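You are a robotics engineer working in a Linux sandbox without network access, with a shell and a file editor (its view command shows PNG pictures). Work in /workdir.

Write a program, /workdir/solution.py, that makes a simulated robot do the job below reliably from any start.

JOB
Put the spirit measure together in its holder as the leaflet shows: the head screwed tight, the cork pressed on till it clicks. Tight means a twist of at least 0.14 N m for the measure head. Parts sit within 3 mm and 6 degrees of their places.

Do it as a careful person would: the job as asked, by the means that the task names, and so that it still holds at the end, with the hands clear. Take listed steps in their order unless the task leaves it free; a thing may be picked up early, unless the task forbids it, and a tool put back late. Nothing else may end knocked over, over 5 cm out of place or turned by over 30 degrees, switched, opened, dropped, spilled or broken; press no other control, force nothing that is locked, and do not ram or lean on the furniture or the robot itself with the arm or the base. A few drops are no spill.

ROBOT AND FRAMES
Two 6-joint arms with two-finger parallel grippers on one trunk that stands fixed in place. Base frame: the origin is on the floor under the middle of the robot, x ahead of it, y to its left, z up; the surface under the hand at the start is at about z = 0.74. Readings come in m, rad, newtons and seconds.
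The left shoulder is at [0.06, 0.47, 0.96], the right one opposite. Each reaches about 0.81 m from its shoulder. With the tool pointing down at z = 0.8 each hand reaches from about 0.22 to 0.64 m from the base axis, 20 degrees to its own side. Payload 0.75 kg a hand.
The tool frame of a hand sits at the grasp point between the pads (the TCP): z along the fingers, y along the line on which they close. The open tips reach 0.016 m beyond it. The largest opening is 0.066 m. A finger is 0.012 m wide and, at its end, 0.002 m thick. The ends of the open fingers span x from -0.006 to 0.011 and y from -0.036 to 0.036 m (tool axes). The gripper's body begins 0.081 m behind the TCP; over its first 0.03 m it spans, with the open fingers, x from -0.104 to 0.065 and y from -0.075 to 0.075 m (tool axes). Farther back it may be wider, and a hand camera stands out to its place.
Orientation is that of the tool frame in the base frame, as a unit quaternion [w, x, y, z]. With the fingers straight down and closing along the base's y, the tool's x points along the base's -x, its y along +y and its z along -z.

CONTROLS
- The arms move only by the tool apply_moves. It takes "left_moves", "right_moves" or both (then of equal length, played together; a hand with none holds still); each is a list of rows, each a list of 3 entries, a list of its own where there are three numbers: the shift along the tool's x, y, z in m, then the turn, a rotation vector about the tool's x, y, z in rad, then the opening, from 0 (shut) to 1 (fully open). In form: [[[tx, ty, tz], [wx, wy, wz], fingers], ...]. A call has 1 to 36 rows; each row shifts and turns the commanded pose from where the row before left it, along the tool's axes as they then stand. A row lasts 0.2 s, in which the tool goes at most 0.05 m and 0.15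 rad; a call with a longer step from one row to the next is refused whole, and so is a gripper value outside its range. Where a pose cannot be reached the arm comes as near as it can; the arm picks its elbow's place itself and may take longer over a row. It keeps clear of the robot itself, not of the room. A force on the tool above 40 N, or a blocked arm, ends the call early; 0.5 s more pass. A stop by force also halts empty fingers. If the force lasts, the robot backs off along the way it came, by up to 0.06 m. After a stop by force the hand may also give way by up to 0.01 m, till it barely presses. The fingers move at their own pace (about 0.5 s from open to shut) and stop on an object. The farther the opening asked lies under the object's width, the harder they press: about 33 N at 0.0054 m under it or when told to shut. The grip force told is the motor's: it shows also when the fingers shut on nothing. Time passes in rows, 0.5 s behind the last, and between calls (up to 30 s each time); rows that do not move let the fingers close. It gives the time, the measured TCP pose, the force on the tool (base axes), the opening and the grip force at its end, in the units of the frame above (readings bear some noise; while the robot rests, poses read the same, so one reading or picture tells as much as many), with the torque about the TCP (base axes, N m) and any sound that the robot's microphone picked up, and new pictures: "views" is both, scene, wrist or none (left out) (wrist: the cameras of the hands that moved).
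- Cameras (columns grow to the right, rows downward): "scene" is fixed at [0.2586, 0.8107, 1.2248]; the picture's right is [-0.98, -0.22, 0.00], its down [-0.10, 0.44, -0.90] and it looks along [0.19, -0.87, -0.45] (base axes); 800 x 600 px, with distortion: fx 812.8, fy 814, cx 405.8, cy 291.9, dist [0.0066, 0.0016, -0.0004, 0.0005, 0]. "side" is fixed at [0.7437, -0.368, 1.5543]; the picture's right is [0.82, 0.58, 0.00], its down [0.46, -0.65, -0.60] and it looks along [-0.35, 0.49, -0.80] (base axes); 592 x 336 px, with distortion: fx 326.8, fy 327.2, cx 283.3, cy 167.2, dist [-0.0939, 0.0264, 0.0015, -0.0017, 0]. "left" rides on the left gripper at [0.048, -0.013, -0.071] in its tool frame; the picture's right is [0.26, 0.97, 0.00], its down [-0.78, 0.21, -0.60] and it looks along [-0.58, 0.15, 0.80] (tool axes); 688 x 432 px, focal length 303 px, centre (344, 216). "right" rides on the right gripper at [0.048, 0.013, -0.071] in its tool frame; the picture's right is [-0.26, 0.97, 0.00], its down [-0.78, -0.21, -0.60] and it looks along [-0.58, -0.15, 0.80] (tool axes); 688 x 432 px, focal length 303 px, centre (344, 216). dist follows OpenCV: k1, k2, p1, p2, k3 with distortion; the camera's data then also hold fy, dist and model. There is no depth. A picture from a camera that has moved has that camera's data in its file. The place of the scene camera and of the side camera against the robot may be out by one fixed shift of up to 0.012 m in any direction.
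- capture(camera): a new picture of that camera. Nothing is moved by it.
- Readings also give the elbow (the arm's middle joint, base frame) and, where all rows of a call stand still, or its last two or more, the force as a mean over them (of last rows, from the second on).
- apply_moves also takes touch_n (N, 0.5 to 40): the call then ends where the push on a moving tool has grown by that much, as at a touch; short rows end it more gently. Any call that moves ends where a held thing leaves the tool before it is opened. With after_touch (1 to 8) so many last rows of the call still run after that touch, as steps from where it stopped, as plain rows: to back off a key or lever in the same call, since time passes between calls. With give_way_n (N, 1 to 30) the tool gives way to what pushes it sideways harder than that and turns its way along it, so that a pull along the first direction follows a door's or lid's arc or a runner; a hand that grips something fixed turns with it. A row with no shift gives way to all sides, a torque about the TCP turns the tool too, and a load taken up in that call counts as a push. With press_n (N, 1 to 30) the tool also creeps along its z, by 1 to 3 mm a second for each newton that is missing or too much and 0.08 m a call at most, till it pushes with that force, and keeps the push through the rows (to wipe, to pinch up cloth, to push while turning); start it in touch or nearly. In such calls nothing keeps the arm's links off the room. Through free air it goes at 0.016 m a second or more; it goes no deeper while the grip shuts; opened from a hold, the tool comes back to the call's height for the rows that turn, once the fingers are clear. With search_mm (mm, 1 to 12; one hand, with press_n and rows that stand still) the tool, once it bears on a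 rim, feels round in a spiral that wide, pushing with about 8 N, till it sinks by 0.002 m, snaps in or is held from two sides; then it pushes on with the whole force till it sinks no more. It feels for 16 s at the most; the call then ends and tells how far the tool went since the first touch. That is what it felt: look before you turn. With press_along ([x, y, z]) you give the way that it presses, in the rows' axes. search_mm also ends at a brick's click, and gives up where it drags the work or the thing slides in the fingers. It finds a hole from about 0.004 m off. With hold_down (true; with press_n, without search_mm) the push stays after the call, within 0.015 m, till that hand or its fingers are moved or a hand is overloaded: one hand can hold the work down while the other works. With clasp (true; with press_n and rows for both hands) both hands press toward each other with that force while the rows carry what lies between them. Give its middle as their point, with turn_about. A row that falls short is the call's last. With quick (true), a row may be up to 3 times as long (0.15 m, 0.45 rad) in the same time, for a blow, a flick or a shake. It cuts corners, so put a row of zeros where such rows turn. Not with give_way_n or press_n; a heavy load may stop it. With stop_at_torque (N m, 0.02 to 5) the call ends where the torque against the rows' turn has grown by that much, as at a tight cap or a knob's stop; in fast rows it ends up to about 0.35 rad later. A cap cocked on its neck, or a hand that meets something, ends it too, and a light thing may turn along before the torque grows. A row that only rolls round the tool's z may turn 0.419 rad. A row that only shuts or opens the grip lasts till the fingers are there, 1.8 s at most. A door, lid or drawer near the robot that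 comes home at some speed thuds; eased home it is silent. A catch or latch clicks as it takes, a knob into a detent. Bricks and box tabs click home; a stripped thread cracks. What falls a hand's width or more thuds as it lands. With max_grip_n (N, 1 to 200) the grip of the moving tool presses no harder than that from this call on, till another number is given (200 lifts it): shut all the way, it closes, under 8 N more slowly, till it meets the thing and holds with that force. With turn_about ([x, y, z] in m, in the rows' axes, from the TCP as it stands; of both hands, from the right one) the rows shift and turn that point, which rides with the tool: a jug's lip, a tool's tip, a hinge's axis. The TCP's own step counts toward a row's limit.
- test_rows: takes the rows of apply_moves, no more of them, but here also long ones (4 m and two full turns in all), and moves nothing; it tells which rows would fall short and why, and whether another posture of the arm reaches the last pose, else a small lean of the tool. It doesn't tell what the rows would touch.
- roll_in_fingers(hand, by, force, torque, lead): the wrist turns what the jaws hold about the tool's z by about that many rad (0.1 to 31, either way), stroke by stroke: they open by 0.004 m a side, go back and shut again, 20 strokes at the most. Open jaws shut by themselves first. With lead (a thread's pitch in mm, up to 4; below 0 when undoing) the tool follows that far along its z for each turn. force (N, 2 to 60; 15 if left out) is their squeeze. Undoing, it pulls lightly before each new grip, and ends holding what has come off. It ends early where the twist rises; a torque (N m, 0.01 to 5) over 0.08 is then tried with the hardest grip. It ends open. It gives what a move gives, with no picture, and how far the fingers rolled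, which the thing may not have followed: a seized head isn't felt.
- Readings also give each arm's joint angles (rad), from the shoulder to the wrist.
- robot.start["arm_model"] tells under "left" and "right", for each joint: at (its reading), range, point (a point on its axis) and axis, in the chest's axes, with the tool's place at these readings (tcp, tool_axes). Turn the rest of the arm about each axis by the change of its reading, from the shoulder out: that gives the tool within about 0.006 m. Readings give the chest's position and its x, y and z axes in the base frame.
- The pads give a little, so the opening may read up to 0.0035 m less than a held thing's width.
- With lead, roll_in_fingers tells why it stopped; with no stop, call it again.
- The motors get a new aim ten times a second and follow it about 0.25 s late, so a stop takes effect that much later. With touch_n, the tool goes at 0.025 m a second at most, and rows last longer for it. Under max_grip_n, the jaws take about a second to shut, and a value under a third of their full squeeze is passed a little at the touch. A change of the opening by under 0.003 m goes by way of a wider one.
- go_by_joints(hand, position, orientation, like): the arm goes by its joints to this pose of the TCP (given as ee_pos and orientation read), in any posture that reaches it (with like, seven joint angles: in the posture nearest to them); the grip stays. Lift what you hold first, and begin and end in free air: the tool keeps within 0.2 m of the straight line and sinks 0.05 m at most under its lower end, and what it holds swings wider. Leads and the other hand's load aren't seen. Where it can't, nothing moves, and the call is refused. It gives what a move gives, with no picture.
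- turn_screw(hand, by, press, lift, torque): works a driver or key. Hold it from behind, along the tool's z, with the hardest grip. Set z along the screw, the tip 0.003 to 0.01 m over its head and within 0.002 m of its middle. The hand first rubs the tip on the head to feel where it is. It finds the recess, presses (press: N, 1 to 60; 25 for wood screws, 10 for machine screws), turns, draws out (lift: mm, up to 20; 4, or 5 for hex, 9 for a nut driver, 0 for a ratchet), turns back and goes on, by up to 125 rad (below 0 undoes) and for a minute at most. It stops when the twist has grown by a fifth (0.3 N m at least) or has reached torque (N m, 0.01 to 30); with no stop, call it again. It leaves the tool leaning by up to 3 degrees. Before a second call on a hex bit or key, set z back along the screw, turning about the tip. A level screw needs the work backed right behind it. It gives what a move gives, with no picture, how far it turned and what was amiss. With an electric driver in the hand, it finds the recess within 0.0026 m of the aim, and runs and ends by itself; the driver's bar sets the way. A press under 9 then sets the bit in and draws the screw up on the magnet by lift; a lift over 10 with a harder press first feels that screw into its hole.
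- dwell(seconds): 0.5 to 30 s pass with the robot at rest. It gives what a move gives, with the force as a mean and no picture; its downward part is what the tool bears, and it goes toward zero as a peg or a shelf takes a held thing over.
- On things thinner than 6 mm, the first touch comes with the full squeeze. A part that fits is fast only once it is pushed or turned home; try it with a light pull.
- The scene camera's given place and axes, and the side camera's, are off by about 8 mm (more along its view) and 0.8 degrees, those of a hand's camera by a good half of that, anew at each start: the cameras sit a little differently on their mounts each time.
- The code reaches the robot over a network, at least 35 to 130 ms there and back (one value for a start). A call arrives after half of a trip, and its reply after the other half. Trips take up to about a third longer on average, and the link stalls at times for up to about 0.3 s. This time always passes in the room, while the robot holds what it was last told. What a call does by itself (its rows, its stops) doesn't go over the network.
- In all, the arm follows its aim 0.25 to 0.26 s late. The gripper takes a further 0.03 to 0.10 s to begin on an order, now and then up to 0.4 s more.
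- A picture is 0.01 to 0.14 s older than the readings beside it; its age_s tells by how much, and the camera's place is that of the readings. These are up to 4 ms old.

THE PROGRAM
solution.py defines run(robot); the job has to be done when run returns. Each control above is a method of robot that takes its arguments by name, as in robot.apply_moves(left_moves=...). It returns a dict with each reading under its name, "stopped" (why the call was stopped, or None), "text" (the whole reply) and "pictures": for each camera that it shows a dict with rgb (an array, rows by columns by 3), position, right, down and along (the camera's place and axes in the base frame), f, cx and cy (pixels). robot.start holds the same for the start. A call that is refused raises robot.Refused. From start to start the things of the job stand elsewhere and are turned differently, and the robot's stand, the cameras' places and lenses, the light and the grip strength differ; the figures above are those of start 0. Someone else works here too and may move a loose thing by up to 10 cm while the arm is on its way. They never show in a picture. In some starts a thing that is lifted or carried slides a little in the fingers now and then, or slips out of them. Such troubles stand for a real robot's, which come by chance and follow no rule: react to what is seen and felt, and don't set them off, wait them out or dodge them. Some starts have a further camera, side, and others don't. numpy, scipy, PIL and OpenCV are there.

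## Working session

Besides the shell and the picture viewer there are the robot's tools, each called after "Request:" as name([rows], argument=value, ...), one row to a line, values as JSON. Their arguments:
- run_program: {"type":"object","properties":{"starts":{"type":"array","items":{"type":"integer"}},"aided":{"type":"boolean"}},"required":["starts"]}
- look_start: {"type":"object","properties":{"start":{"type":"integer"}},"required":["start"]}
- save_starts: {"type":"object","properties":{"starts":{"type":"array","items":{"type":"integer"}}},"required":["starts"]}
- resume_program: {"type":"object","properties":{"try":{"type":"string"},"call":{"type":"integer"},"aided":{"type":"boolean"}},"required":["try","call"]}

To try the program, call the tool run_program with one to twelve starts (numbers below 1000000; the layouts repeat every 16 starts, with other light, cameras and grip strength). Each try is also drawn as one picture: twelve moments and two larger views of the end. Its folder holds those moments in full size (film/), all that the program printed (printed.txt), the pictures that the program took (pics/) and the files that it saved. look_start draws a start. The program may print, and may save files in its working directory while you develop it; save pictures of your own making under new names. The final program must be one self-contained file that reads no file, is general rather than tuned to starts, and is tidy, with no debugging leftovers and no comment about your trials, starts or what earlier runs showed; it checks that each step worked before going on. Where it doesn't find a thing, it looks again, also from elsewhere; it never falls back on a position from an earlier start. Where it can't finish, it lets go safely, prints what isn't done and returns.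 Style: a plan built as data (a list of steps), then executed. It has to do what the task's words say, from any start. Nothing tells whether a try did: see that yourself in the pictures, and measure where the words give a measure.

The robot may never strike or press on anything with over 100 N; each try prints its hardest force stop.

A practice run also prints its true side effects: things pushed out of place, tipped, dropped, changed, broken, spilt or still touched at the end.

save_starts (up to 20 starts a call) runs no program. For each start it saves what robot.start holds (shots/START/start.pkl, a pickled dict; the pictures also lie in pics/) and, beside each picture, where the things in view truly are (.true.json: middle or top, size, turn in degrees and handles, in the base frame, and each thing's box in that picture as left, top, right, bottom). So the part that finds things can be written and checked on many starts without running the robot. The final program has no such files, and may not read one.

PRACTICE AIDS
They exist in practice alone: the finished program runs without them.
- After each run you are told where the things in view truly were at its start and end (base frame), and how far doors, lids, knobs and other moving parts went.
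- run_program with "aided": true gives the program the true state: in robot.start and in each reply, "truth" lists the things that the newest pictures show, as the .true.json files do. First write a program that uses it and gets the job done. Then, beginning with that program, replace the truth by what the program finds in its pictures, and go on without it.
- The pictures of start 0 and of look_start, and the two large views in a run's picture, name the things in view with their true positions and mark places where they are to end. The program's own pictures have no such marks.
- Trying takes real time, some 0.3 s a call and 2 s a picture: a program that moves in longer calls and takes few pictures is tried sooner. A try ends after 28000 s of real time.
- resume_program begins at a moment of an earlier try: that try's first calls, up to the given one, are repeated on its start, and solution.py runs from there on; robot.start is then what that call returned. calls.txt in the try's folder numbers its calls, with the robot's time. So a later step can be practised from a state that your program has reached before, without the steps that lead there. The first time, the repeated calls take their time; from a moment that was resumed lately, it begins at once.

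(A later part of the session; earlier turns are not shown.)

```bash
cd /workdir; ls src runs | head -80; wc -l src/*; cat src/85_actions.py
```

```text
runs:
002_start14
003_start0
004_start0
005_start0
006_start0
007_start0
008_start0
009_start0
010_start0
011_start1
011_start14
011_start3
011_start9
012_start0
012_start10
012_start11
012_start12
012_start13
012_start15
012_start2
012_start4
012_start5
012_start6
012_start7
012_start8
013_start0
013_start10
013_start2
013_start3
013_start6
013_start7
014_start0
014_start7
015_start7
016_start2
016_start7
017_start7
018_start1
018_start4
019_start0
019_start10
019_start2
020_start0
020_start10
020_start2
020_start5
021_start16
021_start18
021_start19
021_start21
021_start23
021_start26
022_start32
022_start34
022_start35
022_start36
022_start39
022_start40
022_start42
022_start44
023_start9
024_start17
024_start20
024_start22
024_start24
024_start25
024_start27
024_start29
024_start30
024_start31
024_start37
025_start0
026_start0
027_start0
028_start48
028_start50
028_start51
028_start53
028_start55
    38 src/00_head.py
    83 src/10_geometry.py
   213 src/20_arm.py
   255 src/30_vision.py
   122 src/40_shapes.py
   137 src/50_cell.py
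   172 src/60_find.py
   152 src/70_calibrate.py
   103 src/75_survey.py
   121 src/80_plan.py
   190 src/82_watch.py
   287 src/85_actions.py
   187 src/87_fasten.py
    57 src/95_job.py
  2117 total
# ---------------------------------------------------------------- taking and putting

# Where to try after meeting a rim: millimetres along and across the fingers, and the turn in radians.
TRIES = [(0, 0, 0), (0.5, 0, 0), (-0.7, 0, 0.04), (1.2, 0, -0.04), (0, 0.8, -0.08), (0, -0.8, 0.08), (-1.3, 0, 0)]


def off_table(cell, arm, tool):
    """A pose of the tool, raised if need be so that the finger tips just clear the table."""
    return shifted(tool, UP * max(0, TABLE + 0.5 * MM - cell.hand_points(arm, tool)[:, 2].min()))


def take(cell, part, choice):
    """Go up to a part along the fingers, grip it and lift it."""
    arm, name, pads = choice.arm, part.name, pad_point(part)
    cell.park(arm.partner)
    cell.travel(arm, arm.joints_for(backed(cell.places[name] @ choice.grasp, BACK_OFF)), jaws_for(part))
    sight_up(cell, arm, name)
    arm.follow([arm.joints_for(backed(cell.places[name] @ choice.grasp, back)) for back in (0.056, 0.042, 0.03)])
    sight_up(cell, arm, name)
    tool = off_table(cell, arm, cell.places[name] @ choice.grasp)
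    arm.creep(apply(tool, pads), pads, tool[:3, 2], 0.9 * MM)
    arrived = norm(apply(arm.tool, pads) - apply(tool, pads)) < 0.003
    if arrived:
        held = inverse(arm.tool) @ cell.places[name]
        arm.grip(0, part.squeeze)
    log("  grip", name, arrived, arm.width, arm.reply[arm.side + "_grip_force"])  #D
    if not arrived or abs(arm.width - part.width * MM) > 0.003:
        withdraw(arm, part)
        raise Lost(name, cell.places[name][:3, 3])
    arm.load, arm.load_width = name, arm.width
    arm.held = shifted(held, [0, -apply(held, UP * part.grip * MM)[1], 0])
    del cell.places[name]
    arm.slide(arm.tool[:3, 3] + UP * 0.035, TCP)


def withdraw(arm, part):
    """Open the hand and draw it back along the fingers."""
    arm.release(jaws_for(part))
    arm.slide(backed(arm.tool, BACK_OFF)[:3, 3], TCP, 0.012)


def square_tools(cell, arm, part):
    """The tool's poses that have the held part square on its seat, the nearest first."""
    seat = seat_of(cell, part)
    seen = seat[:3, :3].T @ (arm.tool @ arm.held)[:3, :3]
    now = np.arctan2(seen[1, 0] - seen[0, 1], seen[0, 0] + seen[1, 1])
    turns = np.pi * (round(now / np.pi) + np.arange(2)) if part.name == "body" else now + HEADINGS
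    return [seat @ pose(about_z(turn)) @ inverse(arm.held) for turn in turns]


def square_tool(cell, arm, part, stay):
    """The one of those poses that suits the arm; it would rather stay as it is."""
    tools, rise = square_tools(cell, arm, part), (part.clear - part.release) * MM + HOVER
    costs = np.array([strain(cell, arm, part, shifted(tool, UP * part.release * MM), rise, cell.built + ["table"], 0.6)
                      for tool in tools]) + stay * (np.arange(len(tools)) > 0)
    if not np.isfinite(costs.min()):
        raise BadGrip(f"the {part.name} sits badly in the hand")
    return tools[costs.argmin()]


def height_of(cell, arm, part):
    """How far the held part is above its seat."""
    return (arm.tool @ arm.held - seat_of(cell, part))[2, 3]


def lift_to(cell, arm, part, height):
    """Raise the held part straight up to a height over its seat."""
    for _ in range(12):
        rest = height - height_of(cell, arm, part)
        if rest < 0.002:
            return
        arm.slide(apply(arm.tool, arm.held[:3, 3]) + UP * min(rest, 0.012), arm.held[:3, 3], 0.004)


def carry(cell, arm, part, stay):
    """Bring the held part to hang clear over its seat, and the other hand to watch it."""
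    tool = shifted(square_tool(cell, arm, part, stay), UP * (part.clear * MM + HOVER))
    cell.travel(arm, arm.joints_for(tool))
    watch(cell, arm, part.name, tool @ arm.held)
    if apart(arm.tool, tool)[0] > 0.03:
        cell.travel(arm, arm.joints_for(tool))
    measure_load(cell, arm)


def line_up(cell, arm, part, height, turn):
    """Hold the part square over its seat, at some height and with a slight turn."""
    for k in range(6):
        tool = turned(square_tool(cell, arm, part, 2.0), UP * turn, seat_of(cell, part)[:3, 3])
        tool = shifted(tool, UP * height)
        distance, angle = apart(arm.tool, tool)
        askew = rotation_vector(tool[:3, :3] @ arm.tool[:3, :3].T)
        if distance < 0.005 and abs(askew[2]) < 0.01 and norm(askew[:2]) < 0.025:
            break
        if angle > 0.4:
            lift_to(cell, arm, part, part.clear * MM + HOVER)
            carry(cell, arm, part, 2.0)
        else:
            arm.follow([arm.joints_for(between(arm.tool, tool, share)) for share in (0.5, 1)])
            if angle > 0.06:
                measure_load(cell, arm, 0.004, 0.12, 0.6)
    log("  line_up", k, askew.round(3), "tilt", round(np.arccos(-arm.tool[2, 2]), 2))  #D


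def hover(cell, arm, part, centre, height, turn, within):
    """Hold the part square, but for a slight turn, with its lower end at some height right over a centre."""
    tool = turned(square_tools(cell, arm, part)[0], UP * turn)
    arm.land(shifted(tool, centre + UP * height - (tool @ arm.held)[:3, 3]), arm.held[:3, 3], within)


def let_down(cell, arm, part, centre):
    """Lower the held part over a centre, until it is where it is let go or bears on something with a few newtons."""
    slack, waited = arm.aim[2, 3] - height_of(cell, arm, part), 0
    trace = []  #D
    for _ in range(50):
        height, miss = height_of(cell, arm, part), (centre - apply(arm.tool, arm.held[:3, 3])) * (1, 1, 0)
        spare = (0.006 if part is SEAL else 0.009) - (slack + height - arm.aim[2, 3])
        trace.append(np.r_[-miss[:2], height, slack + height - arm.aim[2, 3]] * 1e3)  #D
        waited = waited + 1 if spare < MM else 0
        if height < (part.release + 1.5) * MM or waited > 4:
            break
        miss *= max(0, 1 - 0.7 * MM / (norm(miss) + 1e-9))
        if waited and height > (part.mouth - 3) * MM:
            miss += about_z(1.6 * waited)[:, 0] * 1.2 * MM
        arm.send([shifted(arm.aim, 0.7 * miss - UP * np.clip(spare, 0, 2 * MM))], free=False)
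    log("  down", len(trace), " ".join("%.1f,%.1f,%.0f,%.0f" % tuple(t) for t in trace[::len(trace) // 9 + 1] + trace[-1:]))  #D


def is_in(cell, arm, part):
    """Whether the held part is seen to have gone past the rim, and not to have given way in the fingers."""
    depth, lean = (6, 0.3) if part is SEAL else (3, 0.15)
    if height_of(cell, arm, part) > (part.mouth - depth - 1) * MM:
        return False
    shown = measure_load(cell, arm, 0.006, 0.3, 0.3) or part.name == "spring"
    return shown and height_of(cell, arm, part) < (part.mouth - depth) * MM and lean_of(arm.tool @ arm.held) < lean


def insert(cell, arm, part):
    """Put the held part in, down to where it is let go. Where it meets the rim, lift it and try a little to the side."""
    seat, near, blocked = seat_of(cell, part)[:3, 3], (part.mouth + 10) * MM, 0
    arm.allowance = UP * 3 * MM
    for attempt, (along, across, turn) in enumerate(TRIES):
        height, turn = near if attempt and not blocked else part.clear * MM + HOVER, turn * (part.name == "body")
        line_up(cell, arm, part, height, turn)
        centre = seat + (along * np.cross(arm.tool[:3, 1], UP) + across * arm.tool[:3, 1]) * MM
        if height_of(cell, arm, part) < near + 0.004 or arm.creep(centre + UP * near, arm.held[:3, 3], -UP, 2 * MM):
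            hover(cell, arm, part, centre, (part.mouth + 7) * MM, turn, 1.2 * MM)
            measure_load(cell, arm, 0.004, 0.12, 0.6)
            hover(cell, arm, part, centre, (part.mouth + 4.5) * MM, turn, 0.45 * MM)
            let_down(cell, arm, part, centre)
            done = is_in(cell, arm, part)
            log("  in", done, np.round((arm.tool @ arm.held - seat_of(cell, part))[:3, 3] * 1e3, 1), "axis", (arm.tool @ arm.held)[:2, 2].round(2), "t", arm.reply["time"])  #D
            if done:
                return
        else:
            blocked += 1
        lift_to(cell, arm, part, max(near, height_of(cell, arm, part) + 0.005))
        blocked += not measure_load(cell, arm, trust=0.6)
        if blocked > 1 or apply(inverse(arm.held), pad_point(part))[2] < (part.grip - 5) * MM:
            break
    raise BadGrip(f"the {part.name} does not go in")


def put_down(cell, arm):
    """Stand the held part on a free place of the table, or lay it there if the hand cannot hold it upright."""
    part, here = PARTS[arm.load], arm.tool[:3, 3]
    spots = [standing(*spot) for spot in lattice(np.arange(0.32, 0.58, 0.04), span(0.32, 0.04))]
    spots.sort(key=lambda spot: 0.1 * norm(spot[:3, 3] - here) - min(0.08, cell.distance(spot[None, :3, 3] + UP * 0.02, ["table"])))
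    for held in [arm.held] + [inverse(grasp_of(part, 0, tilt)) for tilt in (0.85, 0.6, 0.3)]:
        tools = [spot @ pose(about_z(turn)) @ inverse(held) for spot in spots[:12] for turn in HEADINGS[::2]]
        costs = [strain(cell, arm, part, tool, 0.03, ["table"], 0.6) for tool in tools]
        if min(costs) < np.inf:
            break
    tool = tools[np.argmin(costs)]
    tool = off_table(cell, arm, shifted(tool, UP * (TABLE - lowest_point(part.name, tool @ arm.held))))
    cell.travel(arm, arm.joints_for(shifted(tool, UP * 0.035)))
    arm.follow([arm.joints_for(shifted(tool, UP * height)) for height in (0.025, 0.015)])
    arm.creep(apply(tool, arm.held[:3, 3]) - UP * 1.5 * MM, arm.held[:3, 3], -UP, 0.002)
    place = arm.tool @ arm.held
    log("PUT DOWN", part.name, place[:3, 3], place[:2, 2])  #D
    cell.places[part.name] = standing(*place[:2, 3], bearing(place[:3, 0]))
    withdraw(arm, part)


def persist(cell, attempt, failure):
    """Repeat an attempt until it succeeds, looking for any part that gets lost on the way."""
    for _ in range(8):
        try:
            if attempt():
                return
        except Lost as lost:
            log("LOST", lost.name)  #D
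            recover(cell, lost.name, lost.near)
    raise Trouble(failure)


def set_aside(cell, part):
    """Move a part to a free place."""
    choice = choose(cell, part, None)
    if not choice:
        raise Lost(part.name, cell.places[part.name][:3, 3])
    take(cell, part, choice)
    put_down(cell, choice.arm)


def clear_holder(cell):
    """Set aside whatever stands too near the holder."""
    def attempt():
        for part in PARTS.values():
            if part.name != "body" and hemmed_in(cell, part):
                set_aside(cell, part)
        return True

    persist(cell, attempt, "the holder cannot be cleared")


def is_seated(cell, part, frame):
    off = (frame - seat_of(cell, part))[:3, 3]
    return norm(off[:2]) < 0.004 and off[2] < part.proud * MM and lean_of(frame) < part.askew


def bring(cell, part):
    """Take a part from where it is and put it in, down to where it is let go. Gives the arm, or None if it isn't there yet."""
    choice = choose(cell, part, seat_of(cell, part))
    if not choice:
        set_aside(cell, part)
        return None
    arm = choice.arm
    log("FIT", part.name, arm.side, round(choice.cost, 2), "tilt", round(np.arccos(-choice.grasp[2, 2]), 2), "t", arm.reply["time"])  #D
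    take(cell, part, choice)
    try:
        if over_holder(cell, arm.tool @ arm.held):
            lift_to(cell, arm, part, part.clear * MM + HOVER)
        carry(cell, arm, part, 0.0)
        insert(cell, arm, part)
    except BadGrip as trouble:
        log("BAD GRIP", trouble)  #D
        lift_to(cell, arm, part, part.clear * MM + HOVER)
        put_down(cell, arm)
        if part is BODY:
            recover(cell, part.name, cell.places[part.name][:3, 3])
        return None
    except Lost:
        log("SLIPPED")  #D
        if not over_holder(cell, arm.tool @ arm.held):
            raise
    return arm


def look_at_seat(cell, arm, part, watching):
    """How a part that a hand has let go sits in the assembly, from other sides if need be; None if it doesn't show there."""
    for attempt in range(3):
        if attempt or not watching:
            watch(cell, arm, part.name, shifted(seat_of(cell, part), UP * 0.01 * attempt))
        frame = measure_seated(cell, part)
        if frame is not None:
            break
    return frame


def let_go(cell, arm, part):
    """Let go of a part at the assembly, and see where it comes to rest. True if it sits in its place."""
    seat, cell.places[part.name] = seat_of(cell, part), arm.tool @ arm.held
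    flipped = seat[:3, 0] @ cell.places[part.name][:3, 0] < 0
    sunk = part.name == "spring" and height_of(cell, arm, part) < (part.mouth - 2) * MM
    watching = arm.load is not None
    withdraw(arm, part)
    frame = measure_seated(cell, part) if sunk else look_at_seat(cell, arm, part, watching)
    log("SEATED", None if frame is None else (np.round((frame - seat)[:3, 3] * 1e3, 1), round(lean_of(frame), 2)))  #D
    if frame is not None and not is_seated(cell, part, frame):
        cell.places[part.name] = frame
        return False
    if frame is None and part.name != "spring":
        raise Lost(part.name, seat[:3, 3])
    if frame is None and not sunk and find_again(cell, part.name, seat[:3, 3]):
        return False
    cell.places[part.name] = seat @ pose(about_z(np.pi * flipped))
    return True


def fit_part(cell, part):
    """Put a part in its place, over again until it is seen to sit there; the spring sinks out of sight."""
    def attempt():
        arm = bring(cell, part)
        return arm is not None and let_go(cell, arm, part)

    persist(cell, attempt, f"the {part.name} does not stay in its place")
    cell.built.append(part.name)
```

```bash
cd /workdir; cat src/82_watch.py; cat src/50_cell.py
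```

```text
# ---------------------------------------------------------------- watching the work

NUDGE = [0.001] * 3 + [0.004] * 3
SWAY = [0.0005, 0.0005, 0.0002, 0.004, 0.004, 0.004]
SHOWN = 0.3
CLOSE_UP = {"spring": "coil"}
SPIN = {"spring": 0.3, "body": 0.04}
PHASES = {"body": (0, -0.1, 0.1, -0.2, 0.2, -0.3, 0.3), "spring": (0, 2.1, 4.2)}
SIZE_DOUBT = 0.02
HANGING = {"seal": (0.25, 0.5, 0.75, 1.0), "spring": (0.25,), "chamber": (0.12,), "body": (0.12,)}


def turned(frame, turn, centre=None):
    """A pose turned by a rotation vector in the room's axes, about a point or else about its own origin."""
    centre = frame[:3, 3] if centre is None else centre
    return pose(rotation(turn) @ frame[:3, :3], centre + rotation(turn) @ (frame[:3, 3] - centre))


def lean_of(frame):
    return float(np.arccos(np.clip(frame[2, 2], -1, 1)))


def sight_up(cell, arm, name):
    """Correct a loose part's place by a picture from the hand that is about to take it."""
    picture, frame = cell.picture(arm.side), cell.places[name]
    keep("sight_up", cell, name=name, pictures=[picture])  #D
    turns = span(0.15, 0.05) if lean_of(frame) > 1.1 else [0]
    frames = [turned(frame, UP * turn, middle(name, frame)) for turn in turns]

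    def fitted(start):
        def moved(x):
            return shifted(turned(start, UP * x[3]), x[:3])

        x, _, tally = fit(lambda x: [sight_of(picture, name, moved(x), cell.places)],
                          [0.002, 0.002, 0.003 if name == "seal" else 0.0007, 0.05 if len(turns) > 1 else 1e-4], [5, 4, 3, 2])
        return share(tally) * min(1, 0.5 + tint_of(name, moved(x), picture)), moved(x)

    starts = [max(sweep(name, frames, within, 0.001, [picture], 2.0, cell.places), key=lambda pair: pair[0])[1]
              for within in (0, 0.002, 0.005, 0.012)]
    score, place = max(map(fitted, starts), key=lambda pair: pair[0])
    log("  sight", name, round(score, 2), np.round((place - frame)[:3, 3] * 1e3, 1))  #D
    if score < SHOWN:
        raise Lost(name, frame[:3, 3])
    cell.places[name] = place


def lined_up(picture, anchors, others):
    """The picture, with its camera shifted so that the anchors show where they are known to be."""
    shifts = lattice(span(0.003, 0.0005), span(0.003, 0.0005), [0])
    agreement = np.zeros(len(shifts))
    for name, frame in anchors.items():
        sight = sight_of(picture, name, frame, others).trace()
        agreement += sight.match(shifts, 1.5)[0] if len(sight.points) else 0
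    best = shifts[np.argmax(agreement * (1 - 0.1 * (shifts ** 2).sum(1) / 0.003 ** 2))]
    return picture.moved(picture.pose @ pose(None, -best))


def steadied(pictures, built, solid):
    """The pictures, with their cameras so placed that the assembly shows where it is known to be.

    Each camera may be slightly off, and the body may have moved in the holder, which counts as a move of them all.
    """
    anchors = {name: frame for name, frame in built.items() if name in ("holder", "body", "head")}
    pictures = [lined_up(picture, anchors, solid) for picture in pictures]
    foot = built.get("body", built["holder"])

    def views(x, swayed):
        sway = foot @ twist(x[:6] * swayed) @ inverse(foot)
        return [picture.moved(sway @ shifted(turned(picture.pose, nudge[3:], foot[:3, 3] + UP * 0.07), nudge[:3]))
                for picture, nudge in zip(pictures, x[6:].reshape(-1, 6))]

    def sights(x):
        return [sight_of(view, name, frame, solid) for name, frame in anchors.items() for view in views(x, name != "holder")]

    x, _, tally = fit(sights, SWAY + NUDGE * len(pictures), [4, 3, 2, 2])
    keep("anchors", None, sights=sights(x))  #D
    log("  anchors", " ".join("%d/%d" % tuple(t) for t in tally), end="")  #D
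    return views(x, True)


def observe(cell, name, guesses, shifts, pictures):
    """The pose of a part at the assembly, and how well it shows; it is near one of some guesses, likeliest the first."""
    keep("observe", cell, name=name, guesses=guesses, shifts=shifts, pictures=pictures)  #D
    built = {other: cell.places[other] for other in cell.built if other != name}
    solid = {other: frame for other, frame in built.items() if other != "spring"}
    pictures = steadied(pictures, built, {**solid, name: guesses[0]})
    shape = CLOSE_UP.get(name, name)

    def oddness(frame, shift):
        lean = np.arccos(min(1, frame[:3, 2] @ guesses[0][:3, 2]))
        spin = abs(rotation_vector(guesses[0][:3, :3].T @ frame[:3, :3])[2]) * (name == "body")
        return 8 * np.minimum(np.linalg.norm(shift, axis=-1), 0.008) + 0.15 * min(0.4, lean) + 0.15 * spin

    def fitted(start):
        def frame_at(x):
            return shifted(turned(start, start[:3, :3] @ x[3:6], middle(name, start)), x[:3])

        def sights(x):
            frame = frame_at(x)
            return [sight_of(view, shape, shifted(frame, (middle(name, start) - view.pose[:3, 3]) * nearer), solid)
                    for view, nearer in zip(pictures, x[6:])]

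        sigma = [0.002] * 3 + [0.03, 0.03, SPIN.get(name, 1e-4)] + [SIZE_DOUBT] * len(pictures)
        x, _, tally = fit(sights, sigma, [3, 2, 2, 2] if shape == name else [2, 1.5, 1.5])
        weights = np.minimum(tally[:, 1], 40) + 1e-9
        score = weights @ [share(one) for one in tally] / weights.sum()
        return score - oddness(frame_at(x), frame_at(x)[:3, 3] - guesses[0][:3, 3]), score, frame_at(x), tally, sights(x), x

    scores = np.array([scan(shape, guess, shifts, pictures, 1.5, solid) - oddness(guess, shifts) for guess in guesses])
    order = np.unravel_index(np.argsort(-scores, None)[:300], scores.shape)
    starts = peaks([(scores[i, j], shifted(guesses[i], shifts[j])) for i, j in zip(*order)], 4, 0.002)
    _, score, frame, tally, sights, x = max(map(fitted, starts + guesses[:1]), key=lambda result: result[0])
    keep("overlay", cell, name=name, sights=sights)  #D
    log(" |", name, round(score, 2), " ".join("%d/%d" % tuple(t) for t in tally), "moved", np.round((frame - guesses[0])[:3, 3] * 1e3, 1), "axis", frame[:2, 2].round(2), "size", (x[6:] * 100).round(1))  #D
    return frame, score


def watch(cell, arm, name, frame):
    """Take the other hand to where its camera sees a part from the side, across this hand's line of sight."""
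    observer, target = arm.partner, frame[:3, 3] + frame[:3, 2] * HEIGHT[name] / 4
    across = unit(np.cross(target - arm.camera_at(arm.q)[:3, 3], UP))

    def promise(q):
        ray = target - observer.camera_at(q)[:3, 3]
        end_on = 0.2 + (frame[:3, 1] @ unit(ray * (1, 1, 0))) ** 4 * (name == "body")
        return end_on * (across @ unit(ray * (1, 1, 0.5))) ** 4 / (ray @ ray)

    def worth(q):
        view = copy.copy(observer.view)
        view.cover, view.postures = view.cover.copy(), {arm: (arm.q, arm.width), observer: (q, OPENING)}
        view.update()
        built = {other: cell.places[other] for other in cell.built}
        sights = [sight_of(view, other, place, {**built, name: frame}).trace()
                  for other, place in ((name, frame), (PARTS[name].base, built[PARTS[name].base]))]
        return promise(q) * np.prod([np.sqrt(np.abs(sight.normals[:, 0]).sum() + 1) for sight in sights])

    options = sorted(cell.viewpoints(observer, target, (0.16, 0.33), 600, (0.3, 1.3)), key=promise)[-25:]
    if not options:
        raise Trouble(f"the {observer.side} hand cannot watch the {name}")
    options.sort(key=worth, reverse=True)
    observer.jaws = OPENING
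    path = next(filter(None, (cell.path(observer, q) for q in options[:10])), None)
    if not (path and observer.follow(path)):
        cell.travel(observer, options[0])
    log("  watch", len(options), np.round(observer.camera_at(observer.q)[:3, 3] - target, 2), "own", np.round(arm.camera_at(arm.q)[:3, 3] - target, 2))  #D


def phases(name, frames):
    """Guesses for a part's pose, each at the turns about its axis that would show."""
    return [frame @ pose(about_z(turn)) for frame in frames for turn in PHASES.get(name, [0])]


def measure_load(cell, arm, slid=0.008, leant=0.3, trust=1.0):
    """See how the part sits in the hand, at the assembly; it may have slid and leant that far.

    A small change, which may be noise, is taken over only as far as it is trusted.
    """
    pictures = [cell.picture(side) for side in (arm.side, arm.partner.side)]
    tool, name = arm.tool_at(pictures[0].q), arm.load
    before, pads = tool @ arm.held, apply(tool, pad_point(PARTS[name]))
    shifts = lattice(span(slid, 0.001), span(0.002, 0.001), span(slid, 0.001)) @ tool[:3, :3].T
    sideways = unit(np.cross(tool[:3, 1], before[:3, 2]))
    for rolls, leans in (([0], span(leant, 0.06)), (span(0.24, 0.12) if name == "seal" else [0], span(0.9, 0.12))):
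        turns = sorted((roll * sideways + lean * tool[:3, 1] for roll in rolls for lean in leans), key=norm)
        frame, score = observe(cell, name, phases(name, [turned(before, turn, pads) for turn in turns]), shifts, pictures)
        if score > SHOWN or name == "spring":
            break
    audit(cell, name, frame, cell.robot.last)  #D
    if score > SHOWN:
        same = apart(before, frame)[0] < 0.0025 and before[:3, 2] @ frame[:3, 2] > np.cos(0.07)
        arm.held = inverse(tool) @ (between(before, frame, trust) if same else frame)
    return score > SHOWN


def measure_seated(cell, part):
    """See how a part that was let go sits in the assembly, or hangs on its rim; None if it doesn't show there."""
    seat, pictures = seat_of(cell, part), [cell.picture(side) for side in SIDES]
    square = pose(cell.places[part.name][:3, :3] if part.name == "body" else seat[:3, :3], seat[:3, 3])
    heights = np.arange(34 if part.name == "spring" else -10, part.mouth + 3) * MM
    results = [observe(cell, part.name, phases(part.name, [square]), lattice(span(0.002, 0.001), span(0.002, 0.001), heights), pictures)]
    if part.name in HANGING and (results[0][1] < 0.45 or part.name == "seal"):
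        top = shifted(seat, UP * (part.mouth - 2) * MM)
        guesses = [turned(top, about_z(way)[:, 0] * lean) for lean in HANGING[part.name] for way in HEADINGS[::2]]
        results.append(observe(cell, part.name, [top] + guesses, lattice(*[span(0.006, 0.0012)] * 3), pictures))
    if part.name == "seal":
        results = [(frame, score * min(1, 1.5 * sum(tint_of("seal", frame, picture) for picture in pictures)))
                   for frame, score in results]
    frame, score = max(results, key=lambda result: result[1])
    audit(cell, part.name, frame, cell.robot.last)  #D
    return frame if score > (SURE if part.name == "spring" else SHOWN) else None
# ---------------------------------------------------------------- the work cell

PLATFORM_FRONT, PLATFORM_TOP = 0.19, 0.84
TALLEST = 0.1
NEAREST_LEAFLET = 0.6
LEAFLET_NORMAL = unit(np.array([-265.0, 0, 193.0]))
ARM_GAP = 0.045


def standing(x, y, yaw=0.0, height=0.0):
    return pose(about_z(yaw), (x, y, TABLE + height))


class Cell:
    """The two arms, what is known to stand where, and moves that keep clear of it all."""

    def __init__(self, robot):
        self.robot = robot
        self.arms = left, right = [Arm(robot, side) for side in SIDES]
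        left.partner, right.partner = right, left
        self.places = {}
        self.built = ["holder"]
        self.surveyed = False
        self.random = np.random.default_rng(0)

    def picture(self, camera, shot=None):
        reply = {} if shot else self.robot.capture(camera=camera)
        picture = Picture(shot or reply["pictures"][camera])
        for arm in self.arms:
            arm.heard += str(reply.get("heard", ""))
            q = arm.q
            if arm.side == camera:
                picture.arm, q = arm, backward(shifted(picture.pose @ inverse(arm.mount), -arm.shoulder))
            picture.postures[arm] = q, arm.width
        return picture.update()

    def distance(self, points, ignore=()):
        """How near points come to the furniture and to the things on it."""
        x, _, z = points.T
        nearest = np.maximum(x - PLATFORM_FRONT, z - PLATFORM_TOP).min()
        if "table" not in ignore:
            nearest = min(nearest, z.min() - TABLE - (0 if self.surveyed else TALLEST))
        if not self.surveyed:
            nearest = min(nearest, ((points - (NEAREST_LEAFLET, 0, TABLE)) @ LEAFLET_NORMAL).min())
        for name, frame in self.places.items():
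            if name == "leaflet":
                local = apply(inverse(frame), points)
                gaps = np.c_[local @ LEAFLET_NORMAL, np.abs(local[:, 1]) - 0.215, local[:, 2] - 0.27]
                nearest = min(nearest, gaps.max(1).min())
            elif name not in ignore:
                near = points[np.linalg.norm(points - frame[:3, 3], axis=1) < nearest + 0.11]
                if len(near):
                    nearest = min(nearest, SHAPES[name].distance(apply(inverse(frame), near)).min())
        return float(nearest)

    def hand_points(self, arm, tool):
        return apply(tool, hand_cloud(arm.side, round(max(arm.width, arm.jaws) / MM)))

    def arm_points(self, arm, q):
        tool = arm.tool_at(q)
        points = [self.hand_points(arm, tool), limb_hulls(arm, q)[:, 4:].reshape(-1, 3)]
        return np.vstack(points + ([apply(tool @ arm.held, cloud) for cloud in SHAPES[arm.load].clouds] if arm.load else []))

    def room(self, arm, q, partner):
        """The clearance of a whole arm and its load; `partner` is a tree of the other arm's points."""
        points = self.arm_points(arm, q)
        return min(self.distance(points), partner.query(points, distance_upper_bound=0.15)[0].min() - ARM_GAP)

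    def partner_tree(self, arm):
        return cKDTree(self.arm_points(arm.partner, arm.partner.q))

    def home(self, arm):
        sign = np.sign(arm.shoulder[1])
        return arm.joints_for(pose(pointing(-0.3 * sign, 0.3), (0.36, 0.45 * sign, 1.02)))

    def routes(self, arm, goal):
        """Ways to joint angles, each a list of stations, the plain ones first."""
        def raised(q, by):
            return np.clip(arm.joints_for(shifted(arm.tool_at(q), by)), LOWEST, HIGHEST)

        yield [goal]
        for height in (0.04, 0.08, 0.13):
            ends = [raised(q, UP * height) for q in (arm.q, goal)]
            yield from ([ends[1], goal], [ends[0], goal], ends + [goal])
        for _ in range(60):
            ends = [raised(q, self.random.uniform((-0.05, -0.04, 0), (0.02, 0.04, 0.12))) for q in (arm.q, goal)]
            middle = (ends[0] + ends[1]) / 2
            yield [ends[0], middle + self.random.uniform() * (self.home(arm) - middle), ends[1], goal]

    def path(self, arm, goal):
        """Joint angles along a way that is clear, the more so the farther it is from its ends."""
        partner = self.partner_tree(arm)
        ends = [(arm.tool_at(q)[:3, 3], self.room(arm, q, partner)) for q in (arm.q, goal)]

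        def clear(q):
            here = arm.tool_at(q)[:3, 3]
            needed = min([0.03] + [room - 3 * MM + 0.15 * norm(here - end) for end, room in ends])
            return self.room(arm, q, partner) > needed

        for stations in self.routes(arm, goal):
            path = []
            for a, b in zip([arm.q] + stations, stations):
                distance, angle = apart(forward(a), forward(b))
                count = int(max(distance / 0.033, angle / 0.12, np.abs(b - a).max() / 0.12)) + 1
                path += [a + (b - a) * (k + 1) / count for k in range(count)]
            if all(clear((a + b) / 2) and clear(b) for a, b in zip([arm.q] + path, path)):
                return path
        return None

    def travel(self, arm, goal, jaws=None):
        """Take an arm to joint angles, sending the other one home if it is in the way."""
        arm.jaws = arm.jaws if jaws is None else jaws
        for _ in range(3):
            path = self.room(arm, goal, self.partner_tree(arm)) > 0 and self.path(arm, goal)
            if not path:
                self.park(arm.partner)
                path = self.path(arm, goal)
            if not path:
                raise Trouble(f"the {arm.side} arm finds no clear way")
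            if arm.follow(path) and apart(arm.tool, arm.tool_at(goal))[0] < 0.01:
                return
        raise Trouble(f"the {arm.side} arm does not get where it should")

    def park(self, arm):
        if np.abs(arm.q - self.home(arm)).max() > 0.1:
            arm.follow(self.path(arm, self.home(arm)) or [arm.q])

    def viewpoints(self, arm, target, distances, count=150, tilts=(0, 1.0), spread=0.0):
        """Joint angles with room to spare at which the camera has a point in view, clear of the fingers."""
        camera, partner = arm.camera_in_tool(), self.partner_tree(arm)
        for _ in range(count):
            ray = unit(np.array([spread * self.random.uniform(-1, 1), -0.36, 1]))
            turn = pointing(bearing(target - arm.shoulder) + self.random.uniform(-1.5, 1.5), self.random.uniform(*tilts))
            turn = turn @ about_z(spread * self.random.uniform(-2, 2))
            q = arm.joints_for(pose(turn, target - turn @ apply(camera, ray * self.random.uniform(*distances))))
            if leeway(q) > 0.03 and self.room(arm, q, partner) > 0.03:
                yield q
```

```bash
cd /workdir; cat src/20_arm.py; cat dev/tail8.py; cat runs/033_start48/log.txt | tail -30; tail -30 runs/033_start48/calls.txt
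```

```text
# ---------------------------------------------------------------- the arms

UPPER_ARM = np.array([0.05955, 0.0, 0.3])
FOREARM = 0.3
HAND = 0.1997
OPENING = 0.066
RUN_IN = 0.01
LOWEST = np.array([-2.0, -1.2, 0.62, -2.3, 0.3, -2.8])
HIGHEST = np.array([2.0, 1.14, 2.7, 2.3, 2.05, 2.8])
BACKLASH = np.array([2.5, 17.0, 6.5, 2.5, 4.0, 2.5]) * 1e-3
DROOP = np.array([0.0, -16.0, -4.0, 0.0, -4.0, 0.0]) * 1e-3
WIND_BACK = np.array([6.0, 28.0, 14.0, 12.0, 12.0, 12.0]) * 1e-3
STIFFNESS = np.array([43.0, 265.0, 227.0, 10.4, 37.0, 10.4])


def links(q):
    """The elbow, the wrist and the tool's pose, from the shoulder, at the joint angles q."""
    upper = about_z(q[0]) @ about_y(q[1])
    fore = upper @ about_y(q[2])
    hand = fore @ about_z(q[3]) @ about_y(q[4]) @ about_z(q[5])
    elbow = upper @ UPPER_ARM
    wrist = elbow + fore[:, 2] * FOREARM
    return elbow, wrist, pose(hand, wrist + hand[:, 2] * HAND)


def forward(q):
    return links(q)[2]


def backward(tool):
    """The joint angles for a tool pose given from the shoulder; out of reach the elbow is straight."""
    wrist = tool[:3, 3] - tool[:3, 2] * HAND
    upper, crook = norm(UPPER_ARM), np.arctan2(UPPER_ARM[0], UPPER_ARM[2])
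    bend = np.arccos(np.clip((wrist @ wrist - upper ** 2 - FOREARM ** 2) / (2 * upper * FOREARM), -1, 1))
    lean = np.arctan2(norm(wrist[:2]), wrist[2]) - np.arctan2(FOREARM * np.sin(bend), upper + FOREARM * np.cos(bend))
    hand = (about_z(bearing(wrist)) @ about_y(lean + bend)).T @ tool[:3, :3]
    return np.array([bearing(wrist), lean - crook, bend + crook, bearing(hand[:, 2]),
                     np.arccos(np.clip(hand[2, 2], -1, 1)), np.arctan2(hand[2, 1], -hand[2, 0])])


def leeway(q):
    """How far, in radians, the joints are inside their comfortable range."""
    return float(min((q - LOWEST).min(), (HIGHEST - q).min()))


class Arm:
    """One arm: where its hand truly is, and moves that make up for the friction in its joints.

    `errors` holds the joints' offsets, the misplacement of the arm's foot and that of its camera.
    `load` names the part in the hand, and `held` is its pose in the tool's frame.
    """

    def __init__(self, robot, side):
        self.robot, self.side = robot, side
        self.shoulder = np.add(robot.start["chest position"], robot.start["arm_model"][side]["point"][1])
        self.errors = np.zeros(18)
        self.partner = self.view = self.load = self.load_width = self.held = None
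        self.heard, self.allowance = "", np.zeros(3)
        self.read(robot.start)
        self.aim = forward(self.q + DROOP)
        self.jaws = min(self.width, OPENING)
        self.mount = inverse(shifted(self.reading, self.shoulder)) @ camera_pose(robot.start["pictures"][side])

    def read(self, reply):
        self.reply = reply
        self.heard += str(reply.get("heard", ""))
        angles = np.delete(reply[self.side + "_joint angles"], 2) * ([-1, 1, 1, -1, 1, -1] if self.side == "left" else 1)
        self.reading = pose(forward(angles)[:3, :3], reply[self.side + "_ee_pos"] - self.shoulder)
        self.q = backward(self.reading)
        self.width = reply[self.side + "_grip_width"]

    def tool_at(self, q, errors=None):
        errors = self.errors if errors is None else errors
        return shifted(twist(errors[6:12]) @ forward(q + errors[:6]), self.shoulder)

    def camera_in_tool(self, errors=None):
        return self.mount @ twist((self.errors if errors is None else errors)[12:])

    def camera_at(self, q, errors=None):
        return self.tool_at(q, errors) @ self.camera_in_tool(errors)

    def joints_for(self, tool):
        return backward(inverse(twist(self.errors[6:12])) @ shifted(tool, -self.shoulder)) - self.errors[:6]

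    @property
    def tool(self):
        return self.tool_at(self.q)

    @property
    def force(self):
        return np.array(self.reply[self.side + "_contact_force"])

    @property
    def lead(self):
        """How far each joint's command is ahead of it; the joint sticks until that exceeds its backlash."""
        return backward(self.aim) - DROOP - self.q

    def send(self, aims, jaws=None, free=True, **options):
        """Play commanded poses. In free air, what the joints then did tells where the command truly is."""
        self.jaws = self.jaws if jaws is None else float(np.clip(jaws, 0, OPENING))
        rows, before = [], self.q
        for aim in aims:
            start = self.aim
            distance, angle = apart(start, aim)
            count = int(max(distance / 0.045, angle / 0.14)) + 1
            for k in range(1, count + 1):
                goal = aim if k == count else between(start, aim, k / count)
                step = inverse(self.aim) @ goal
                step = np.round(np.r_[step[:3, 3], rotation_vector(step[:3, :3])], 4)
                rows.append([step[:3].tolist(), step[3:].tolist(), self.jaws / OPENING])
                self.aim = self.aim @ twist(step)
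        for k in range(0, len(rows), 36):
            self.read(self.robot.apply_moves(**{self.side + "_moves": rows[k:k + 36]}, **options))
            self.partner.read(self.reply)
            stopped = self.reply["stopped"] or "out of reach" in self.reply["text"]
            if stopped:
                log("STOP", self.side, self.reply["stopped"], [l for l in self.reply["text"].split("\n") if "reach" in l])  #D
                self.aim = forward(self.q + DROOP)
            if self.load:
                self.check_load(stopped)
            if stopped:
                return False
        if free:
            lead, moved = self.lead, self.q - before
            trust = np.clip(moved * np.sign(lead) / 0.02, 0, 1)
            lead = np.clip(lead + trust * (np.sign(lead) * BACKLASH - lead), -BACKLASH, BACKLASH)
            self.aim = forward(self.q + DROOP + lead)
        return True

    def check_load(self, wait):
        if wait:
            self.read(self.robot.dwell(seconds=1.0))
        if self.width < self.load_width - 0.004:
            name, self.load = self.load, None
            raise Lost(name, self.tool[:3, 3])

    def follow(self, path, **options):
        """Go through joint angles, leading each joint by its friction."""
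        aims, q, lead = [], self.q, self.lead
        for goal in path:
            lead = np.where(np.abs(goal - q) > 5e-4, np.sign(goal - q) * BACKLASH, lead)
            aims.append(forward(goal + DROOP + lead))
            q = goal
        return self.send(aims + aims[-1:], **options)

    def slide(self, goal, point, step=0.006, **options):
        """Take a point of the tool straight to a goal. The command only shifts, as that moves the hand most evenly."""
        start, aim, q, aims = apply(self.tool, point), self.aim, self.q, []
        offset = q + np.clip(self.lead, -BACKLASH, BACKLASH) - backward(aim)
        count = int(norm(goal - start) / step) + 1
        for k in range(count):
            for _ in range(40):
                command = backward(aim) + offset
                rest = np.clip(q, command - BACKLASH, command + BACKLASH)
                miss = start + (goal - start) * (k + 1) / count - apply(self.tool_at(rest), point)
                if norm(miss) < 0.1 * MM:
                    break
                aim = shifted(aim, 0.8 * miss)
            if norm(miss) > 0.003:
                raise Trouble(f"the {self.side} arm does not reach that far")
            aims.append(aim)
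            q = rest
        return self.send(aims, **options)

    def creep(self, goal, point, way, within):
        """Bring a point of the tool to a goal in free air, along a way in ever shorter steps, correcting across it."""
        owed = 0.0
        for attempt in range(14):
            here = apply(self.tool, point)
            gap = (goal - here) @ way
            across = goal - here - way * gap
            if abs(gap) < 1.5 * MM and norm(across) < within * (1 + attempt / 14):
                return True
            ahead = min(gap * (0.6 if gap > 0.006 else 0.4), 0.025)
            if owed > 0.014 or not self.slide(here + 0.75 * across + way * ahead, point):
                log("  creep blocked", round(gap * 1e3, 1))  #D
                break
            gone = (apply(self.tool, point) - here) @ way
            owed = 0.0 if gone > 0.4 * ahead else owed + ahead - gone
        return False

    def land(self, tool, point, within):
        """Come down onto a pose in free air, over again with a corrected aim until a point of the tool is in place.

        The joints are wound back each time, so that they come to rest ready to go on straight down.
        """
        end, top = self.joints_for(tool), self.joints_for(shifted(tool, UP * RUN_IN))
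        way = np.sign(end - top)
        last = forward(end + DROOP + way * BACKLASH)
        aims = [forward(top + DROOP - way * WIND_BACK)] * 2 + [shifted(last, UP * RUN_IN * k / 4) for k in range(4, -1, -1)]
        trace = []  #D
        for attempt in range(12):
            if not self.send([shifted(aim, self.allowance) for aim in aims], free=False):
                break
            miss = apply(tool, point) - apply(self.tool, point)
            trace.append("%.1f,%.1f,%.1f" % tuple(-miss * 1e3))  #D
            if norm(miss[:2]) < within * (1 + attempt / 11) and abs(miss[2]) < 1.5 * MM:
                break
            gain = 0.9 if norm(miss) > 2.5 * MM else max(0.35, 0.75 - 0.1 * attempt)
            self.allowance = np.clip(self.allowance + gain * miss, -0.01, 0.01)
        log("  land", " ".join(trace), "rot", (rotation_vector(self.tool[:3, :3] @ tool[:3, :3].T) * 1e3).round())  #D

    def pushing(self, aim, point, force):
        """A commanded pose, changed so that a point of the tool pushes with some more force."""
        return forward(backward(aim) + force @ slopes_of(lambda q: apply(forward(q), point), self.q) / STIFFNESS)

    def grip(self, jaws, force=200):
        self.send([self.aim] * 3, jaws=jaws, free=False, max_grip_n=force)

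    def release(self, jaws):
        """Open the hand, and stop pushing."""
        self.load, slack = None, forward(self.q + DROOP + np.clip(self.lead, -BACKLASH, BACKLASH))
        self.send([between(self.aim, slack, 0.5), slack, slack], jaws=jaws, free=False, max_grip_n=200)
_RNG=[None]; _DROP={}; _send=Arm.send; _take=take
def truth_of(cell,name):
    for cam in ('scene','left','right'):
        r=cell.robot.capture(camera=cam); T=r.get('truth') or []
        T=T['things'] if isinstance(T,dict) else T
        for t in T:
            if t['name'].split()[-1]==name: return log('   REST',name,t['centre'],'yaw',t['yaw'],'tilt',t['tilt'])
    log('   REST',name,'unseen')
def take(cell,part,choice):
    log('TAKE',part.name,choice.arm.side,'lean',round(lean_of(cell.places[part.name]),2),'tilt',round(np.arccos(-choice.grasp[2,2]),2),'cost',round(choice.cost,2))
    _take(cell,part,choice)
    if _DROP.pop(part.name,None): choice.arm.drop=True
def send(self,aims,jaws=None,free=True,**o):
    if getattr(self,'drop',False) and self.load:
        self.drop=False; k=max(1,int(len(aims)*_RNG[0].uniform(.25,.8))); name,self.load=self.load,None
        _send(self,aims[:k],free=False); _send(self,aims[k:k+1]*3,jaws=self.width+.008,free=False); _send(self,[self.aim]*3,jaws=0,free=False)
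        log('DROPPED',name,self.tool[:3,3]); self.load=name; self.check_load(True)
    return _send(self,aims,jaws,free,**o)
Arm.send=send
_recover=recover
def recover(cell,name,near):
    truth_of(cell,name); _recover(cell,name,near)
def lenient(action):
    def step(cell,part):
        try: action(cell,part)
        except Exception as e:
            log('FAILED',part.name,e,traceback.format_exc()); print('FAILED',part.name,e); truth_of(cell,part.name)
            if part.name in('body','head'): raise
            leave(cell); cell.places[part.name]=seat_of(cell,part); cell.built.append(part.name)
    return step
def pick(cell):
    _RNG[0]=r=np.random.default_rng(int(abs(cell.places['cork'][0,3])*1e6)); names=list(r.choice(['spring','plunger','chamber','cork'],3,replace=False))+[r.choice(['body','body','head','seal'])]
    _DROP.update({n:1 for n in names}); log('DROPS',names)
def variant():
    del PLAN[8]; PLAN[2:]=[(s[0],lenient(s[1]),s[2]) for s in PLAN[2:]]; PLAN[1]=('x',lambda c:(clear_holder(c),pick(c)))
def probe(cell): pass
         ~~~~~~^^^^^^^^^^^
  File "solution.py", line 1894, in fit_part
    persist(cell, attempt, f"the {part.name} does not stay in its place")
    ~~~~~~~^^^^^^^^^^^^^^^^^^^^^^^^^^^^^^^^^^^^^^^^^^^^^^^^^^^^^^^^^^^^^^
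  File "solution.py", line 1796, in persist
    if attempt():
       ~~~~~~~^^
  File "solution.py", line 1891, in attempt
    arm = bring(cell, part)
  File "solution.py", line 1841, in bring
    carry(cell, arm, part, 0.0)
    ~~~~~^^^^^^^^^^^^^^^^^^^^^^
  File "solution.py", line 1686, in carry
    cell.travel(arm, arm.joints_for(tool))
    ~~~~~~~~~~~^^^^^^^^^^^^^^^^^^^^^^^^^^^
  File "solution.py", line 843, in travel
    raise Trouble(f"the {arm.side} arm does not get where it should")
<run_path>.Trouble: the left arm does not get where it should

Traceback (most recent call last):
  File "solution.py", line 2119, in leave
    put_down(cell, arm)
    ~~~~~~~~^^^^^^^^^^^
  File "solution.py", line 1783, in put_down
    cell.travel(arm, arm.joints_for(shifted(tool, UP * 0.035)))
    ~~~~~~~~~~~^^^^^^^^^^^^^^^^^^^^^^^^^^^^^^^^^^^^^^^^^^^^^^^^
  File "solution.py", line 843, in travel
    raise Trouble(f"the {arm.side} arm does not get where it should")
<run_path>.Trouble: the left arm does not get where it should

39 82.4 s apply_moves
40 85.0 s apply_moves
41 85.1 s capture
42 87.6 s apply_moves
43 87.7 s capture
44 90.2 s apply_moves
45 90.3 s capture
46 92.4 s apply_moves
47 92.5 s capture
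48 95.4 s apply_moves
49 95.4 s capture
50 126.5 s dwell
51 129.0 s dwell
52 134.1 s apply_moves
53 134.2 s capture
54 135.7 s apply_moves
55 135.8 s capture
56 137.2 s apply_moves
57 138.1 s apply_moves
58 138.9 s apply_moves
59 139.7 s apply_moves
60 141.1 s apply_moves
61 142.8 s apply_moves
62 145.9 s apply_moves
63 146.8 s apply_moves
64 147.8 s apply_moves
65 147.9 s capture
66 150.9 s apply_moves
67 151.9 s apply_moves
68 152.9 s apply_moves
```

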